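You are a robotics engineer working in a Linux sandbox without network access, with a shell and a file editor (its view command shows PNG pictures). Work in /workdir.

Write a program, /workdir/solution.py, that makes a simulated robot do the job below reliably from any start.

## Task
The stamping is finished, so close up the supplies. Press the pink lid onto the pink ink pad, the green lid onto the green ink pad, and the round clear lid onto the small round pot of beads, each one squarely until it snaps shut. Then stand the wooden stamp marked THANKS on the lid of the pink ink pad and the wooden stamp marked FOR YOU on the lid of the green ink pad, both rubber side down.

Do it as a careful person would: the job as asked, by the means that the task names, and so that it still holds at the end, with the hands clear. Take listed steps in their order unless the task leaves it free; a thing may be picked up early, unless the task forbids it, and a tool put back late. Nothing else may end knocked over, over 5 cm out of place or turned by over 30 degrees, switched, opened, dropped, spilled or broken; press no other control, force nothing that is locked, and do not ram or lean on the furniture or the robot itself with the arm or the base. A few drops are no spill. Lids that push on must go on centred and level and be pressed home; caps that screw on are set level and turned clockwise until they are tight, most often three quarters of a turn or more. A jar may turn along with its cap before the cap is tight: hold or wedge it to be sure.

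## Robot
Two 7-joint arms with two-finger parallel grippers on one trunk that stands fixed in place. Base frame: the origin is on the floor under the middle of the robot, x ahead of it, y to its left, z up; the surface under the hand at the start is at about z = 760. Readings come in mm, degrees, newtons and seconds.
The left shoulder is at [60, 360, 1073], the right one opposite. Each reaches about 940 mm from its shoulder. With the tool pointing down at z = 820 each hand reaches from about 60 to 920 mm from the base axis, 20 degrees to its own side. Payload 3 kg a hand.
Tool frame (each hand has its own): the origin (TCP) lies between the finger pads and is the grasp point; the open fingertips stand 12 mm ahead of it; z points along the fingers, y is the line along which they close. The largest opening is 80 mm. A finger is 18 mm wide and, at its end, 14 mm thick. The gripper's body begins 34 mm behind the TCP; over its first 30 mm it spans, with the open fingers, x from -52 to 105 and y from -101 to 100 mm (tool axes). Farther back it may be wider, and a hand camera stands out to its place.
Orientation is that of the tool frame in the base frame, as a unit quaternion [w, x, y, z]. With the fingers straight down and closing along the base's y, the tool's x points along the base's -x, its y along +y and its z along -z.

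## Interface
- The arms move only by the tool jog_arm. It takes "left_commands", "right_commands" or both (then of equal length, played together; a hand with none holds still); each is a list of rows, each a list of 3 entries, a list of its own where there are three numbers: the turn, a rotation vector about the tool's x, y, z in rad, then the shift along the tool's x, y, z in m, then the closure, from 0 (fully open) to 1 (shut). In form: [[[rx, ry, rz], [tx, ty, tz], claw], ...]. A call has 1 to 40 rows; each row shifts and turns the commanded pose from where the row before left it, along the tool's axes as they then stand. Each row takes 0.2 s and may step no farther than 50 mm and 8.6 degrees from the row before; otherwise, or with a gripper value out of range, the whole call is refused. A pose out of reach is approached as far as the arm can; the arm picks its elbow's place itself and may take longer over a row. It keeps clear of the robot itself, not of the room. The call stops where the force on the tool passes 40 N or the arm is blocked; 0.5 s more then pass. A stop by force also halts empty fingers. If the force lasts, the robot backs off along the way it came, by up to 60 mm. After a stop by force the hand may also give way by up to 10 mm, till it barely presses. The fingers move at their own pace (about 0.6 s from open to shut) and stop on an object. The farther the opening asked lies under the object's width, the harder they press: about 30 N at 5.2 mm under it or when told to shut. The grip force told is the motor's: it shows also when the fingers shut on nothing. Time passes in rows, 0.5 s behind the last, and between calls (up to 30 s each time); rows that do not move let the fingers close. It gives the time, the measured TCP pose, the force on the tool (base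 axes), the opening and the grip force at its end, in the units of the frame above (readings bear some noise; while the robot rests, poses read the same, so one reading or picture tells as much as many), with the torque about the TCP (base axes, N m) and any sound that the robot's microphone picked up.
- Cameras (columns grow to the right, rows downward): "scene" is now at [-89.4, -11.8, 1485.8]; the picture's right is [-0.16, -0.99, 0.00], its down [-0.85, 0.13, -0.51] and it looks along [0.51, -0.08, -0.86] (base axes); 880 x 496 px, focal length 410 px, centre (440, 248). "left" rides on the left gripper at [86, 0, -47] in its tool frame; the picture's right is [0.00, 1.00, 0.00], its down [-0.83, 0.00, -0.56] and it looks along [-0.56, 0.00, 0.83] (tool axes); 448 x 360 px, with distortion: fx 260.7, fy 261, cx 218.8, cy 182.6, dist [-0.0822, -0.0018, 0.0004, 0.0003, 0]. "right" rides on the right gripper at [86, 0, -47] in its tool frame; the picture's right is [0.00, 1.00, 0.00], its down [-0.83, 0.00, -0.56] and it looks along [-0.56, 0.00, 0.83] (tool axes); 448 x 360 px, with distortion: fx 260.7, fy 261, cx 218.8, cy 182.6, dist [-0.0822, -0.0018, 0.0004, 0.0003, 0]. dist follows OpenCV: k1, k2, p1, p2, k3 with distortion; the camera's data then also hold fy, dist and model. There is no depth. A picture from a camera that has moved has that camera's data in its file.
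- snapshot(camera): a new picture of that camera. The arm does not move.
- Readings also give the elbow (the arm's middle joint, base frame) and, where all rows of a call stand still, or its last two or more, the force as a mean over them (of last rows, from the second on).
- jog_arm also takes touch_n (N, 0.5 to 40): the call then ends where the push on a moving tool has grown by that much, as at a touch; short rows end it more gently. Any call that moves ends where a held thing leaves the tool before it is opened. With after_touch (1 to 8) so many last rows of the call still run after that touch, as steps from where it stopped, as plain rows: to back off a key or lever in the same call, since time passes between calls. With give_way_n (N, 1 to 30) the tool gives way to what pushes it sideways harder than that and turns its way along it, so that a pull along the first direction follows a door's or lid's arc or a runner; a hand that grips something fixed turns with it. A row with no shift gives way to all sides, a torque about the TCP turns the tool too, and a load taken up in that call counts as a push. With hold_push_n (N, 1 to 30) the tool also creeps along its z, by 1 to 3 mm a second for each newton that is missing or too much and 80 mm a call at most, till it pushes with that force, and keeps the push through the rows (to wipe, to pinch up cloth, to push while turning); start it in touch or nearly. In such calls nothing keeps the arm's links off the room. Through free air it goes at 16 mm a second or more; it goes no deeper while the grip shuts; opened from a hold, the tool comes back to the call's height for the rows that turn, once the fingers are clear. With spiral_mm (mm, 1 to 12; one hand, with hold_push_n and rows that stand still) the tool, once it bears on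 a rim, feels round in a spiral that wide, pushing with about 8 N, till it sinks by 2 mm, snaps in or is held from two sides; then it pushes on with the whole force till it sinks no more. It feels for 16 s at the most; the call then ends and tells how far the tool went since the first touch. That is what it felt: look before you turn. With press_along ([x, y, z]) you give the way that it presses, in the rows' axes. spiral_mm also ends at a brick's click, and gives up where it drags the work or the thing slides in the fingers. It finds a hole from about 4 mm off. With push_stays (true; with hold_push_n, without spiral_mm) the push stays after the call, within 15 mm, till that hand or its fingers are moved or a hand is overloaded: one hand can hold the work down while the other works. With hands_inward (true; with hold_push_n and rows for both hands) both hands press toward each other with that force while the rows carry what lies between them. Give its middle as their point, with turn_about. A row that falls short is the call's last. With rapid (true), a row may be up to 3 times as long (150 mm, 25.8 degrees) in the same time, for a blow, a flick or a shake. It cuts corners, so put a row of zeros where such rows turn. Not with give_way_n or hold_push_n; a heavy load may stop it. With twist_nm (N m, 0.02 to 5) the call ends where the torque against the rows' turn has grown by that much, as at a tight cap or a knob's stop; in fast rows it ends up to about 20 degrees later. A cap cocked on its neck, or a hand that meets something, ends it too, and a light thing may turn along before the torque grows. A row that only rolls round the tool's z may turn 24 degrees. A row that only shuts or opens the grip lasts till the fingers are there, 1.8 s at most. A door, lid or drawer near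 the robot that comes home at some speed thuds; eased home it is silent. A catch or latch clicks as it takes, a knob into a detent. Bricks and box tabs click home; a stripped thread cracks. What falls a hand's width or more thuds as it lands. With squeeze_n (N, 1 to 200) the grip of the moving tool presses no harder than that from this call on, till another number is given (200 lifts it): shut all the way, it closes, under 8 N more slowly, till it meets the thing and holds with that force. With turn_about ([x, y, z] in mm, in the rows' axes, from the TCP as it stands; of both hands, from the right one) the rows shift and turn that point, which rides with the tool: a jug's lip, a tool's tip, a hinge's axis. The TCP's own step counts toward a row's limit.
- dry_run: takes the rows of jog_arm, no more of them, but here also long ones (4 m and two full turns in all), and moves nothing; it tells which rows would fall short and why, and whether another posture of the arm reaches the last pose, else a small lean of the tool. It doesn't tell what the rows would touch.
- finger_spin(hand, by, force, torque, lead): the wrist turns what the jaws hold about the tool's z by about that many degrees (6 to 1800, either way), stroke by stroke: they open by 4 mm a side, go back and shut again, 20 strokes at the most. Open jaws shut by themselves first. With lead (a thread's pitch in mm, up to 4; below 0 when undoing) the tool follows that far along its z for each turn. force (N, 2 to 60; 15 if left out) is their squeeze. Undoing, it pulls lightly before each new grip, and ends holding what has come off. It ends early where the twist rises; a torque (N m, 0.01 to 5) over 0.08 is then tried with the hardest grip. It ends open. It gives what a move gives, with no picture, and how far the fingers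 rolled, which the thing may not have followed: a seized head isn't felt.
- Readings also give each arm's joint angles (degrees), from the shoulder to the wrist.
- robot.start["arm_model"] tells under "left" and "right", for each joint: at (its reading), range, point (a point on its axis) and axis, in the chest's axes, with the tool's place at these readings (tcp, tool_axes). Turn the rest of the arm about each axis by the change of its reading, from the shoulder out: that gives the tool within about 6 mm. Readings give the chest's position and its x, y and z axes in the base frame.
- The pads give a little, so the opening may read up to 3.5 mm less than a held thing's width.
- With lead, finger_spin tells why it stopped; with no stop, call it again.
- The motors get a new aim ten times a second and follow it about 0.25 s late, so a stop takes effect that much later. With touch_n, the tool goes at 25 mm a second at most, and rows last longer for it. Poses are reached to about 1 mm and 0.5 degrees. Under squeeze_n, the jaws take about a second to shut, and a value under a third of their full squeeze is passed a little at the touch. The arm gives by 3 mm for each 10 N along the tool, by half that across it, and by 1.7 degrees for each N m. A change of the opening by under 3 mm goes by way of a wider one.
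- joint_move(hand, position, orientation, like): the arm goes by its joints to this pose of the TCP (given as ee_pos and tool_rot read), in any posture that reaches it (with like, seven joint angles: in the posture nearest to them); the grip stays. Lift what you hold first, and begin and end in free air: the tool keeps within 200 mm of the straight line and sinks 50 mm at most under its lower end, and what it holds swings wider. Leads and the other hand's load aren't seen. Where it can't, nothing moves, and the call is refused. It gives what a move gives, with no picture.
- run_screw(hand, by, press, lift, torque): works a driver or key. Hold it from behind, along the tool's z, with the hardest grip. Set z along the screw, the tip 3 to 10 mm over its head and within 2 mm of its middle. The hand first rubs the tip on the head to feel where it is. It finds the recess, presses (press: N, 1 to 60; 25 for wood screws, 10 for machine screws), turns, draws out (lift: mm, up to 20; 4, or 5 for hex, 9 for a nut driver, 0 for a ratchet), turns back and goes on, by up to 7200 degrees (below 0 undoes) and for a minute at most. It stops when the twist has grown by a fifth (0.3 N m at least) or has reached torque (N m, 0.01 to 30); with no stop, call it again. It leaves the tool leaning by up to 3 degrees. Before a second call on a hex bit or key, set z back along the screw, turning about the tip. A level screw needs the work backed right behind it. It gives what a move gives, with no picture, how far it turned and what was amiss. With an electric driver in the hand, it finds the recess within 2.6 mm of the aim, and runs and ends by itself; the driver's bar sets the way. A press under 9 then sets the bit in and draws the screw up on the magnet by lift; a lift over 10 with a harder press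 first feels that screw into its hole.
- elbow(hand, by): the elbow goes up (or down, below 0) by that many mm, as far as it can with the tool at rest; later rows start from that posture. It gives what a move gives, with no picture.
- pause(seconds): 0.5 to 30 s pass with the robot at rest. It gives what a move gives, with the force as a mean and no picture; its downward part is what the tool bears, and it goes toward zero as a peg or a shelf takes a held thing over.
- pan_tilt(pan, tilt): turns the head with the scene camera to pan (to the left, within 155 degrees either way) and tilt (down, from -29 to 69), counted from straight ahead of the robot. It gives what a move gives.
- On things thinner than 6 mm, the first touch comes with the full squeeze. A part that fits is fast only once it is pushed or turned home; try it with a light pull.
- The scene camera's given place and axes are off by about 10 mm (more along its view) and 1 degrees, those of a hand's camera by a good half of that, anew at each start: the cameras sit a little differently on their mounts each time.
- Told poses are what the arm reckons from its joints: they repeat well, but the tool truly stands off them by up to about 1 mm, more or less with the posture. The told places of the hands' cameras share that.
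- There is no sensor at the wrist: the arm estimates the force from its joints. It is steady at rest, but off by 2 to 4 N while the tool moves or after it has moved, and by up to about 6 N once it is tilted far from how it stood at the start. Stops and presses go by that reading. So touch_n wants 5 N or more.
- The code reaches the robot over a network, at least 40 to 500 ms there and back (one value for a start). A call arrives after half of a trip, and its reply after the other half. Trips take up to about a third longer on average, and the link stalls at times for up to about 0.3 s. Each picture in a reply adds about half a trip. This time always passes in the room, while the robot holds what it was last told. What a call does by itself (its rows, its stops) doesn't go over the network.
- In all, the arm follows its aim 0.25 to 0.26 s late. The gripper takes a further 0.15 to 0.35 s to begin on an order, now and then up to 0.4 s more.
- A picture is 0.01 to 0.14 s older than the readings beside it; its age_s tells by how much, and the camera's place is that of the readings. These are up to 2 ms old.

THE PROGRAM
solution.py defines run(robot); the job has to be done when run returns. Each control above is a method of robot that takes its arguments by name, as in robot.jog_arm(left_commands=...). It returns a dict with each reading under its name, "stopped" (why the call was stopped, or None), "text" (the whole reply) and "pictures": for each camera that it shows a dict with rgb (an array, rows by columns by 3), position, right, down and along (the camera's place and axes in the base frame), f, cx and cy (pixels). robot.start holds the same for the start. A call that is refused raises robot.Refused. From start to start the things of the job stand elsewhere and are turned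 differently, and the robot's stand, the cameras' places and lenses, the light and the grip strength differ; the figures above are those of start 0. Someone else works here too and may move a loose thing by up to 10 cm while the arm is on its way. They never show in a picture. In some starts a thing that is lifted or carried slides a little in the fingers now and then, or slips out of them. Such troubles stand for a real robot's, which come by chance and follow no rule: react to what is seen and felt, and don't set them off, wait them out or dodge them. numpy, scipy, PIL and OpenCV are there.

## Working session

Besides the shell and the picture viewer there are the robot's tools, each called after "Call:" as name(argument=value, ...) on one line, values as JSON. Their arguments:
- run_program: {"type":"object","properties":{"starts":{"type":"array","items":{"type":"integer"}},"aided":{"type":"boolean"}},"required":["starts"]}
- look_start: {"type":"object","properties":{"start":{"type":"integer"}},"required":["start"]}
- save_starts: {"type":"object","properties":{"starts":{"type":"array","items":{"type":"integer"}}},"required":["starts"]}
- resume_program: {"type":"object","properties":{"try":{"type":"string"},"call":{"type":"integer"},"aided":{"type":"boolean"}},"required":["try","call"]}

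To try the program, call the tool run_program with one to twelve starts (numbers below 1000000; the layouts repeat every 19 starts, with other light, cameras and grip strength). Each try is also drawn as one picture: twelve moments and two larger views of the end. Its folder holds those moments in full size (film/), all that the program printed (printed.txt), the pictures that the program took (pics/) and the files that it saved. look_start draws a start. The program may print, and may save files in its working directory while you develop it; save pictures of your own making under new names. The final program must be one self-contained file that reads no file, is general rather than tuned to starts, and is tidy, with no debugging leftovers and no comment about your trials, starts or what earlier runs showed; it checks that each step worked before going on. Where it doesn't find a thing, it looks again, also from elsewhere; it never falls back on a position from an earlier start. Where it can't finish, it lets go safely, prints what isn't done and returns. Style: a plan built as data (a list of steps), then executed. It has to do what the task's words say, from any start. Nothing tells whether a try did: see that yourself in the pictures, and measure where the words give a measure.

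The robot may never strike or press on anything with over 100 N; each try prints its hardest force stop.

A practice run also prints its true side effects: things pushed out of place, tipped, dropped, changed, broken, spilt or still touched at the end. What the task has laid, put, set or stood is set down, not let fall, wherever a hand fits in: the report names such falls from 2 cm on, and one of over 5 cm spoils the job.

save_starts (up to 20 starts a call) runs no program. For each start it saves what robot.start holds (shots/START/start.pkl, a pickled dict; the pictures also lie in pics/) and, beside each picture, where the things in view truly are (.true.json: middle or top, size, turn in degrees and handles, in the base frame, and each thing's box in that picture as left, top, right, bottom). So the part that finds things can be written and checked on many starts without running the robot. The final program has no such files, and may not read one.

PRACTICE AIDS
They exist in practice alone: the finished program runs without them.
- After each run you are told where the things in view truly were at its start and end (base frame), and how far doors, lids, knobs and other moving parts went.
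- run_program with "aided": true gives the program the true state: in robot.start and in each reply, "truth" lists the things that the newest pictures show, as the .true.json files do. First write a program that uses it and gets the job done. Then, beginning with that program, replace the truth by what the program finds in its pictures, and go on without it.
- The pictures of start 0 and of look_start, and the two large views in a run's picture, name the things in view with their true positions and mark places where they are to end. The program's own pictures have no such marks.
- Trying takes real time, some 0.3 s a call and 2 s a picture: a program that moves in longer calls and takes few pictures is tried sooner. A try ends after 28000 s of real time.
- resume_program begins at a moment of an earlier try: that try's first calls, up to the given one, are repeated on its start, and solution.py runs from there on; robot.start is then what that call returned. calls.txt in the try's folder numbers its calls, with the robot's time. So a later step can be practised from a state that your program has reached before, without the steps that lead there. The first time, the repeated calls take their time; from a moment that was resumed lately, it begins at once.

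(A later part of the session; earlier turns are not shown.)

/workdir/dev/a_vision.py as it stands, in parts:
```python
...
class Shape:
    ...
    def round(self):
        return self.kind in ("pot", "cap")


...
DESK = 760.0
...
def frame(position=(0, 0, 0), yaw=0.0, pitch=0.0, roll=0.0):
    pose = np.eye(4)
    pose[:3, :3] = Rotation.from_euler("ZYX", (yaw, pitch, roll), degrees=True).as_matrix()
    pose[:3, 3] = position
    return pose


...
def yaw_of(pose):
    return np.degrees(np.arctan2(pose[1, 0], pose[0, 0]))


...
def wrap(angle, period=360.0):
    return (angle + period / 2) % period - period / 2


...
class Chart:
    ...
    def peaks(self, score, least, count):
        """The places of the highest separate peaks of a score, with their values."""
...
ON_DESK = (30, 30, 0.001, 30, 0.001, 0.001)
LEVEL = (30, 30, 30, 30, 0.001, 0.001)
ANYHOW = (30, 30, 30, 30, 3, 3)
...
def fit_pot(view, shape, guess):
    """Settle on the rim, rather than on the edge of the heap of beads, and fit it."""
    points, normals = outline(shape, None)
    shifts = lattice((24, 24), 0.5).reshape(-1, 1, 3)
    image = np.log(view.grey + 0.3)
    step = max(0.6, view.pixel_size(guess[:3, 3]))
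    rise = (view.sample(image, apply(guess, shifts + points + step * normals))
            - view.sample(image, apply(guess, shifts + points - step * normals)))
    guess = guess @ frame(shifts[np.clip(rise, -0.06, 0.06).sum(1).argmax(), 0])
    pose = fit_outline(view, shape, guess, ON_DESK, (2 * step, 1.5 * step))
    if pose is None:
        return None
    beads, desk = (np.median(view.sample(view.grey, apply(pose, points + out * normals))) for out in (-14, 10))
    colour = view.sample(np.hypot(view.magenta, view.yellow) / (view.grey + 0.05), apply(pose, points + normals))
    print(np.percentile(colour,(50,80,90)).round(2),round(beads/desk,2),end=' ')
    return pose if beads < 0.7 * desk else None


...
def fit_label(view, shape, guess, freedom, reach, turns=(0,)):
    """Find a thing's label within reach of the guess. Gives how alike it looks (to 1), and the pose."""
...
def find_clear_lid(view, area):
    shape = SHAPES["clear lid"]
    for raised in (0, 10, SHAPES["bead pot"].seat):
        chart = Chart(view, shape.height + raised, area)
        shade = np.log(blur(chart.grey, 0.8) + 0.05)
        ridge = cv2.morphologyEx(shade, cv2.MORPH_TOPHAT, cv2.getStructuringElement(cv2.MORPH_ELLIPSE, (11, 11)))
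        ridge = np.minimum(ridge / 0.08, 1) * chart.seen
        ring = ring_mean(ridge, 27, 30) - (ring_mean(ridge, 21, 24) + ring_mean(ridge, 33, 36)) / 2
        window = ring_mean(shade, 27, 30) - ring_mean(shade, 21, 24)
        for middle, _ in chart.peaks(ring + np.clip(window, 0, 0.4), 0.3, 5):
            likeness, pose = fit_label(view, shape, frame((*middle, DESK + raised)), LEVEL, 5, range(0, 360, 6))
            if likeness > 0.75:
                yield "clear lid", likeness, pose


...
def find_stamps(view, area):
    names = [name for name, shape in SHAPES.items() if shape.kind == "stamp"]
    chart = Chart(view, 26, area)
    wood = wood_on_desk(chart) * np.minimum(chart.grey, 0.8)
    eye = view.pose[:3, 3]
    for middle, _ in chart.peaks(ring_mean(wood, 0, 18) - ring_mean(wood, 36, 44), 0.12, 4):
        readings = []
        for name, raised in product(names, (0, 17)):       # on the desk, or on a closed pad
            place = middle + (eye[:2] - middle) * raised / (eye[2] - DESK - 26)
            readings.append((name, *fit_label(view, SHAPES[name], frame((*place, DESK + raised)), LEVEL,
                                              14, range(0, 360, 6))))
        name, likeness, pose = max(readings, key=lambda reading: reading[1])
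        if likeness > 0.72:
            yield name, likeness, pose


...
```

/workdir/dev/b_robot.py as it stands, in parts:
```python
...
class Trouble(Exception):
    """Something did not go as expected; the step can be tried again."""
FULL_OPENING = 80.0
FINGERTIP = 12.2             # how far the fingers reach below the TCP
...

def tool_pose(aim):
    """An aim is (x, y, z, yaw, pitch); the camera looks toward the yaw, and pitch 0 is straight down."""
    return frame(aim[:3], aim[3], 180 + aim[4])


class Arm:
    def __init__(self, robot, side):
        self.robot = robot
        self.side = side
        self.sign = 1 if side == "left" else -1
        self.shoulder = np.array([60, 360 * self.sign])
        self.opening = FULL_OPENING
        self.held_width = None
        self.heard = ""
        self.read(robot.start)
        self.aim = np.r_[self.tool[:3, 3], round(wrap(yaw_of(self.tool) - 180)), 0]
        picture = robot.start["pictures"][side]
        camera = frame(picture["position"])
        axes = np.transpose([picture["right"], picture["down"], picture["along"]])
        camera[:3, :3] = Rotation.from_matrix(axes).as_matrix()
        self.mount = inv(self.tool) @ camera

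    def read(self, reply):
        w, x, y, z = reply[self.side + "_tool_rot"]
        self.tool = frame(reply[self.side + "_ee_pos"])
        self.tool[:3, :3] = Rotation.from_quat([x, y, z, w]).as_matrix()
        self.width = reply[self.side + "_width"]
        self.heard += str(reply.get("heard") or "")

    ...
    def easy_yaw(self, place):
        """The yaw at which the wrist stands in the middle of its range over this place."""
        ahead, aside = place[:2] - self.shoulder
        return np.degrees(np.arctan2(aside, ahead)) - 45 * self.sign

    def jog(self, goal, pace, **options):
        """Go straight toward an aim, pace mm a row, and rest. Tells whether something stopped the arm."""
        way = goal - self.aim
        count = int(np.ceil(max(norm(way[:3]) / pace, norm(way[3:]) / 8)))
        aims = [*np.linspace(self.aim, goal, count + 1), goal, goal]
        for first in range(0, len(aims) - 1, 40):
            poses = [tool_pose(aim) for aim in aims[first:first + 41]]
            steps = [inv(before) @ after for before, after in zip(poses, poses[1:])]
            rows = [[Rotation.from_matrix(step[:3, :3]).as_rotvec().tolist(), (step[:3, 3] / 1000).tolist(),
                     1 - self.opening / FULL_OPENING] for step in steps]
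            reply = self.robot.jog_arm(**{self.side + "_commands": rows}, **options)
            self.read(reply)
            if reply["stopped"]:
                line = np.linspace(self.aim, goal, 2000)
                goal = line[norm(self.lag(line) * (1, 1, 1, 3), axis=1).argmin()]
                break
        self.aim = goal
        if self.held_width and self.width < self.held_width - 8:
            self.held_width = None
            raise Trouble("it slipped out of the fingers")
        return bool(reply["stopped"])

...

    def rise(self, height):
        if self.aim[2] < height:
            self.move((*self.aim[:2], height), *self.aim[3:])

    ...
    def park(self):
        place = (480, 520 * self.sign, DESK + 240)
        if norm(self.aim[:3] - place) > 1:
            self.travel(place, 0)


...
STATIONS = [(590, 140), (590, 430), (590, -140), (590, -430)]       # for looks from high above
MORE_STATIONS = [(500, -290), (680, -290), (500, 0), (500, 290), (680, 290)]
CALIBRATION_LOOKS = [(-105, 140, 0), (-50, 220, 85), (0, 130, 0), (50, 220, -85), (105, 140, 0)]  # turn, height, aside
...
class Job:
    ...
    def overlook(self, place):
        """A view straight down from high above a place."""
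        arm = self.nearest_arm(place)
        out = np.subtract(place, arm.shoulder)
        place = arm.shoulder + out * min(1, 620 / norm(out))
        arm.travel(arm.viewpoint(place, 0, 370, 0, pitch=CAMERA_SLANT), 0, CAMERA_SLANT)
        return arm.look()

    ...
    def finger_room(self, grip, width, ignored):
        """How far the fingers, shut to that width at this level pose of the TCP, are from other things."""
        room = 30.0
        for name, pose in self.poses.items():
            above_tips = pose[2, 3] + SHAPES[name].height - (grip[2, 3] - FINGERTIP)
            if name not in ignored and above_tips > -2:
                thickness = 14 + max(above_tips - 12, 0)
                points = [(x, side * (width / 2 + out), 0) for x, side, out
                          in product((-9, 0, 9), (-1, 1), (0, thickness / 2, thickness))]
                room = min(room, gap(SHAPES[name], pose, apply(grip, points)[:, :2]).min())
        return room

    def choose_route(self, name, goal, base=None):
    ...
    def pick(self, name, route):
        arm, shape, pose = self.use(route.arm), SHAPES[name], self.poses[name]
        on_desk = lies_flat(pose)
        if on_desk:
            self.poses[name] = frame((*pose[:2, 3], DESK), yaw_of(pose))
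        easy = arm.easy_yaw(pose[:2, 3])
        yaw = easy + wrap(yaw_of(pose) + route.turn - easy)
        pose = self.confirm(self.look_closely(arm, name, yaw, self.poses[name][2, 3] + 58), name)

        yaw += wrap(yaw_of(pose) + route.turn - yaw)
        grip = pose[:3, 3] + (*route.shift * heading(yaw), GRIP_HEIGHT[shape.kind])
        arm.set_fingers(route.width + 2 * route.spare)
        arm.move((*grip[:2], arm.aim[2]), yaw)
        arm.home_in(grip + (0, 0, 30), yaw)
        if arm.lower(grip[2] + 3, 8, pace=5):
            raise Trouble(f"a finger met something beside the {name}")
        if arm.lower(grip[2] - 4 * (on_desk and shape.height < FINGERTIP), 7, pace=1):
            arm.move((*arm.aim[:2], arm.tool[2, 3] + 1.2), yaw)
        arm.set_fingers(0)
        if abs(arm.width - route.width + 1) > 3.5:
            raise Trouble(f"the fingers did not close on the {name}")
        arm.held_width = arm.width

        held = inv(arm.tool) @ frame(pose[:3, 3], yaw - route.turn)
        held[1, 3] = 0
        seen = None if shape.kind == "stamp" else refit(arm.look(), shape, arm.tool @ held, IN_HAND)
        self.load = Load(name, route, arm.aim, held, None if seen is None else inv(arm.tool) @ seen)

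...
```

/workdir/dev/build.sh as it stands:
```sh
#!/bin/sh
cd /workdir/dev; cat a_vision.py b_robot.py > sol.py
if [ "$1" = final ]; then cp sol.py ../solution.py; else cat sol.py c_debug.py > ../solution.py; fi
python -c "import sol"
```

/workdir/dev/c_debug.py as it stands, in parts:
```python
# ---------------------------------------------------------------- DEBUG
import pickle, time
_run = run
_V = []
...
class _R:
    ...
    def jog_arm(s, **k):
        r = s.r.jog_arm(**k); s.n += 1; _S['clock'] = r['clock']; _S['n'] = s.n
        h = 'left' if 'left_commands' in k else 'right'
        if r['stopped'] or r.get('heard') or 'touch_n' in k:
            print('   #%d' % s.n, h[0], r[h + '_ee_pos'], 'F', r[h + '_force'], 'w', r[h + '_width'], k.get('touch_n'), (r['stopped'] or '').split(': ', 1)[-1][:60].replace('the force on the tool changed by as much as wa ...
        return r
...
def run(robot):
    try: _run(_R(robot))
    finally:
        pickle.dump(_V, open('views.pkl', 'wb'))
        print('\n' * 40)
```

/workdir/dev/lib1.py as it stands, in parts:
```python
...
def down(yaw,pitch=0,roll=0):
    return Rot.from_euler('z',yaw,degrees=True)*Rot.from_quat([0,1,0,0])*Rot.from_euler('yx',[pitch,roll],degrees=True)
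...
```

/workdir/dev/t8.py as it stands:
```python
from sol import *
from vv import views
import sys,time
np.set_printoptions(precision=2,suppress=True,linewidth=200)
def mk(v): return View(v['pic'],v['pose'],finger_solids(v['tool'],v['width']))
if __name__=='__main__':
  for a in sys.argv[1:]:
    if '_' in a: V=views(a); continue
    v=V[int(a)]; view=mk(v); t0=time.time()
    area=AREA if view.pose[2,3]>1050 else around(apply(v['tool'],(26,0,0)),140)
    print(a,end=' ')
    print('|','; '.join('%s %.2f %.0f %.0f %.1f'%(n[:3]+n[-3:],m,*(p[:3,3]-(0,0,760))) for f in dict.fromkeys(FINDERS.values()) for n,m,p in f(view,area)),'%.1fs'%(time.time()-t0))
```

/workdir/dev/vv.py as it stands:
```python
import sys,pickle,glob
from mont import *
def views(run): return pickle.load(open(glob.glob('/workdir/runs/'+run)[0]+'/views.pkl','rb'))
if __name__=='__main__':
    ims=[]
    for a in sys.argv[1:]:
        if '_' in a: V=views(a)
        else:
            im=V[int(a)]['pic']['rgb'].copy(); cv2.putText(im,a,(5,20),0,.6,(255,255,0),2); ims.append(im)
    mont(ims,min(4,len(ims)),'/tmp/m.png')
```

```bash
cd /workdir/dev; python - <<'E'
s=open('a_vision.py').read()
s=s.replace('''    print(np.percentile(colour,(50,80,90)).round(2),round(beads/desk,2),end=' ')
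    return pose if beads < 0.7 * desk else None''','''    return pose if beads < 0.7 * desk and np.percentile(colour, 75) < 0.16 else None''')
s=s.replace('''        for middle, _ in chart.peaks(ring + np.clip(window, 0, 0.4), 0.3, 5):
            likeness, pose = fit_label(view, shape, frame((*middle, DESK + raised)), LEVEL, 5, range(0, 360, 6))
            if likeness > 0.75:
                yield "clear lid", likeness, pose''','''        for middle, merit in chart.peaks(ring + np.clip(window, 0, 0.2), 0.35, 3):
            likeness, pose = fit_label(view, shape, frame((*middle, DESK + raised)), ABOUT_AS_HIGH, 5, range(0, 360, 6))
            if likeness > 0.75:
                yield "clear lid", likeness * merit, pose''')
s=s.replace("LEVEL = (30,","ABOUT_AS_HIGH = (30, 30, 2, 30, 0.001, 0.001)\nLEVEL = (30,").replace("ON_DESK","AS_HIGH")
s=s.replace('''frame((*place, DESK + raised)), LEVEL,
''','''frame((*place, DESK + raised)), ABOUT_AS_HIGH,
''').replace("if likeness > 0.72:","if likeness > 0.75:")
open('a_vision.py','w').write(s)

s=open('b_robot.py').read()
s=s.replace("ON_DESK","AS_HIGH")
s=s.replace('''def tool_pose(aim):
    """An aim is (x, y, z, yaw, pitch); the camera looks toward the yaw, and pitch 0 is straight down."""
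    return frame(aim[:3], aim[3], 180 + aim[4])
''','''def tool_pose(aim):
    """An aim is (x, y, z, yaw, pitch, roll), counted from straight down; the camera faces toward the yaw."""
    return frame(aim[:3], *aim[3:]) @ frame(pitch=180)
''')
s=s.replace('''        self.read(robot.start)
        self.aim = np.r_[self.tool[:3, 3], round(wrap(yaw_of(self.tool) - 180)), 0]
''','''        self.read(robot.start)
        self.aim = np.r_[self.stance[:3], np.round(self.stance[3:])]
''')
s=s.replace('''        self.width = reply[self.side + "_width"]
''','''        yaw, pitch, roll = Rotation.from_matrix((self.tool @ frame(pitch=180))[:3, :3]).as_euler("ZYX", degrees=True)
        self.stance = np.r_[self.tool[:3, 3], self.unwound(yaw, self.tool[:3, 3]), pitch, roll]
        self.width = reply[self.side + "_width"]
''')
old=s[s.index("    def jog(self"):s.index("    def rise(")]
new='''    def unwound(self, yaw, place):
        """That yaw, give or take a full turn, which the wrist can take over this place."""
        return self.easy_yaw(place) + wrap(yaw - self.easy_yaw(place))

    def miss(self, aim):
        """How far the tool is from an aim, with 3 mm counted for each degree."""
        return norm((aim - self.stance) * (1, 1, 1, 3, 3, 3), axis=-1)

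    def jog(self, goal, pace, **options):
        """Go straight toward an aim, pace mm a row, and rest. Tells whether something stopped the arm."""
        way = goal - self.aim
        count = int(np.ceil(max(norm(way[:3]) / pace, norm(way[3:]) / 7.5)))
        aims = [*np.linspace(self.aim, goal, count + 1), goal, goal]
        for first in range(0, len(aims) - 1, 40):
            poses = [tool_pose(aim) for aim in aims[first:first + 41]]
            steps = [inv(before) @ after for before, after in zip(poses, poses[1:])]
            rows = [[Rotation.from_matrix(step[:3, :3]).as_rotvec().tolist(), (step[:3, 3] / 1000).tolist(),
                     1 - self.opening / FULL_OPENING] for step in steps]
            reply = self.robot.jog_arm(**{self.side + "_commands": rows}, **options)
            self.read(reply)
            if reply["stopped"]:
                line = np.linspace(self.aim, goal, 2000)
                goal = line[self.miss(line).argmin()]
                break
        self.aim = goal if self.miss(goal) < 4 else self.stance
        if self.held_width and self.width < self.held_width - 8:
            self.held_width = None
            raise Trouble("it slipped out of the fingers")
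        return bool(reply["stopped"])

    def move(self, position, yaw, pitch=0.0):
        """Move through free air, and make sure of having arrived."""
        goal = np.r_[position, yaw, pitch, 0.0]
        for _ in range(3):
            if self.jog(goal, 20 if self.held_width else 35):
                raise Trouble(f"the {self.side} arm was stopped on its way")
            if self.miss(goal) < 4:
                return
        raise Trouble(f"the {self.side} arm does not reach {np.round(position)}")

'''
s=s.replace(old,new)
s=s.replace("self.move((*self.aim[:2], height), *self.aim[3:])","self.move((*self.aim[:2], height), *self.aim[3:5])")
s=s.replace("place = (480, 520 * self.sign, DESK + 240)","place = (400, 620 * self.sign, DESK + 240)")
s=s.replace("min(1, 620 / norm(out))","min(1, 580 / norm(out))")
s=s.replace("MORE_STATIONS = [(500, -290), (680, -290), (500, 0), (500, 290), (680, 290)]","MORE_STATIONS = [(640, -300), (480, -280), (500, 0), (480, 280), (640, 300)]")
s=s.replace('''        easy = arm.easy_yaw(pose[:2, 3])
        yaw = easy + wrap(yaw_of(pose) + route.turn - easy)
''','''        yaw = arm.unwound(yaw_of(pose) + route.turn, pose[:2, 3])
''')
s=s.replace("grip[2] - 4 * (on_desk and shape.height < FINGERTIP), 7, pace=1)","grip[2] - 10 * (on_desk and shape.height < FINGERTIP), 7, pace=1)")
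s=s.replace("for name in self.poses.items()","XX")
open('b_robot.py','w').write(s)
s=open('c_debug.py').read()
s=s.replace('''        return r
    def snapshot''','''        if 'short' in r['text'] or 'clear of' in r['text']: print('   TEXT', r['text'][:400].replace('\\n',' '))
        return r
    def snapshot''')
s=s.replace("print('\\n' * 40)","print(('.' * 99 + '\\n') * 0)")
s=s.replace("import pickle, time\n","import pickle, time, builtins\n_LOG = open('log.txt', 'w')\ndef print(*a, **k):\n    builtins.print(*a, **k, file=_LOG, flush=True)\n    if isinstance(a[0], str) and len(a) == 1 and a[0][:1].isalpha(): builtins.print(*a)\n")
open('c_debug.py','w').write(s)
E
./build.sh; python t8.py 006_start0 0 13 14 15 16 29 30 34 35 36 523 524 527 534 541 547 006_start10 0 13 14 15 16 370 371 378 381
```

```text
0 | pinpad 0.99 618 -133 1.9; pinlid 0.99 478 99 -4.4; grelid 1.00 477 -62 -4.0; beapot 0.94 578 333 -0.0; clelid 1.04 482 247 2.9; clelid 1.05 484 245 7.2; clelid 0.94 485 244 11.8 5.2s
13 | pinpad 0.98 621 -132 -1.9; grepad 0.98 557 -289 -6.8 5.0s
14 | pinpad 0.99 621 -134 -0.2; pinlid 0.99 479 100 -1.8; grepad 0.98 557 -294 -6.1; grelid 0.99 479 -60 -4.7; FORamp 0.94 435 -246 0.9; THAamp 0.96 422 -357 1.5 5.1s
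15 | beapot 0.97 577 335 0.0; clelid 1.03 482 252 4.6; clelid 1.04 483 255 10.2; clelid 0.96 485 257 15.0 3.2s
16 | pinpad 0.98 620 -133 -1.2; pinlid 0.99 480 100 0.6; grelid 0.99 478 -62 -4.0; beapot 0.95 577 337 -0.0; clelid 1.01 482 248 6.4; clelid 1.05 484 246 11.0; clelid 1.03 485 245 16.5 5.1s
29 | clelid 1.03 480 251 1.4; clelid 0.88 480 251 2.5 0.5s
30 | beapot 0.95 577 336 0.0; clelid 1.04 481 251 0.1; clelid 0.85 481 252 1.0 1.2s
34 | clelid 0.54 576 336 21.6; clelid 1.00 576 337 22.0 0.4s
35 | clelid 0.58 576 335 21.9; clelid 0.86 576 335 22.4 0.4s
36 | clelid 0.62 576 336 16.3; clelid 0.84 576 335 20.5; clelid 0.99 577 335 25.5 2.1s
523 | pinlid 0.99 622 -133 9.6; THAamp 0.91 623 -135 18.1 2.1s
524 | pinlid 0.99 622 -133 9.5; THAamp 0.91 623 -134 18.2 2.3s
527 | pinlid 0.99 622 -133 9.5; THAamp 0.91 623 -134 18.2 1.8s
534 | grelid 0.99 558 -291 7.3; FORamp 0.94 558 -291 18.9; FORamp 0.94 558 -291 18.9 4.4s
541 | pinlid 0.96 621 -135 7.6; clelid 0.62 576 340 14.3; clelid 0.82 577 336 19.5; clelid 0.97 577 333 24.6 4.0s
547 | grelid 0.99 558 -291 8.0; FORamp 0.94 559 -292 18.7; FORamp 0.94 559 -292 18.6 4.5s
0 | pinlid 1.00 475 48 3.8; pinpad 0.99 574 72 4.7; grelid 0.99 475 -112 4.2; beapot 0.95 611 359 -0.0; clelid 0.94 478 197 9.7; clelid 0.98 480 196 14.7; clelid 0.97 481 195 19.6 5.5s
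13 | grepad 0.99 616 -294 -4.5; grelid 0.98 481 -108 -2.5; FORamp 0.92 426 -463 4.6; THAamp 0.94 415 -237 -1.3 5.0s
14 | pinlid 0.99 480 49 -0.0; pinpad 0.98 578 74 -0.2; grepad 0.98 615 -297 -1.4; grelid 1.00 480 -110 -1.7; THAamp 0.92 414 -238 -0.3 5.4s
15 | beapot 0.93 614 359 0.0; clelid 0.93 484 207 11.5; clelid 0.96 485 210 15.5; clelid 0.88 486 212 18.9 3.2s
16 | pinlid 1.00 480 49 0.8; pinpad 0.99 578 73 0.8; grelid 0.99 480 -110 1.0; beapot 0.94 615 359 -0.0; clelid 1.00 482 198 5.1; clelid 1.03 484 197 10.1; clelid 0.99 485 196 15.6 5.4s
370 | clelid 0.36 614 359 22.5; clelid 0.92 614 359 22.9 0.4s
371 | clelid 0.41 614 358 22.4; clelid 0.91 614 358 22.8 0.4s
378 | clelid 0.53 614 358 19.3; clelid 0.77 614 359 24.3; clelid 0.92 614 360 28.0 2.2s
381 | pinlid 0.99 578 74 8.1; grelid 0.99 619 -298 7.9; FORamp 0.85 621 -299 16.1; THAamp 0.91 415 -238 1.1; THAamp 0.87 414 -239 -0.2 4.8s
```

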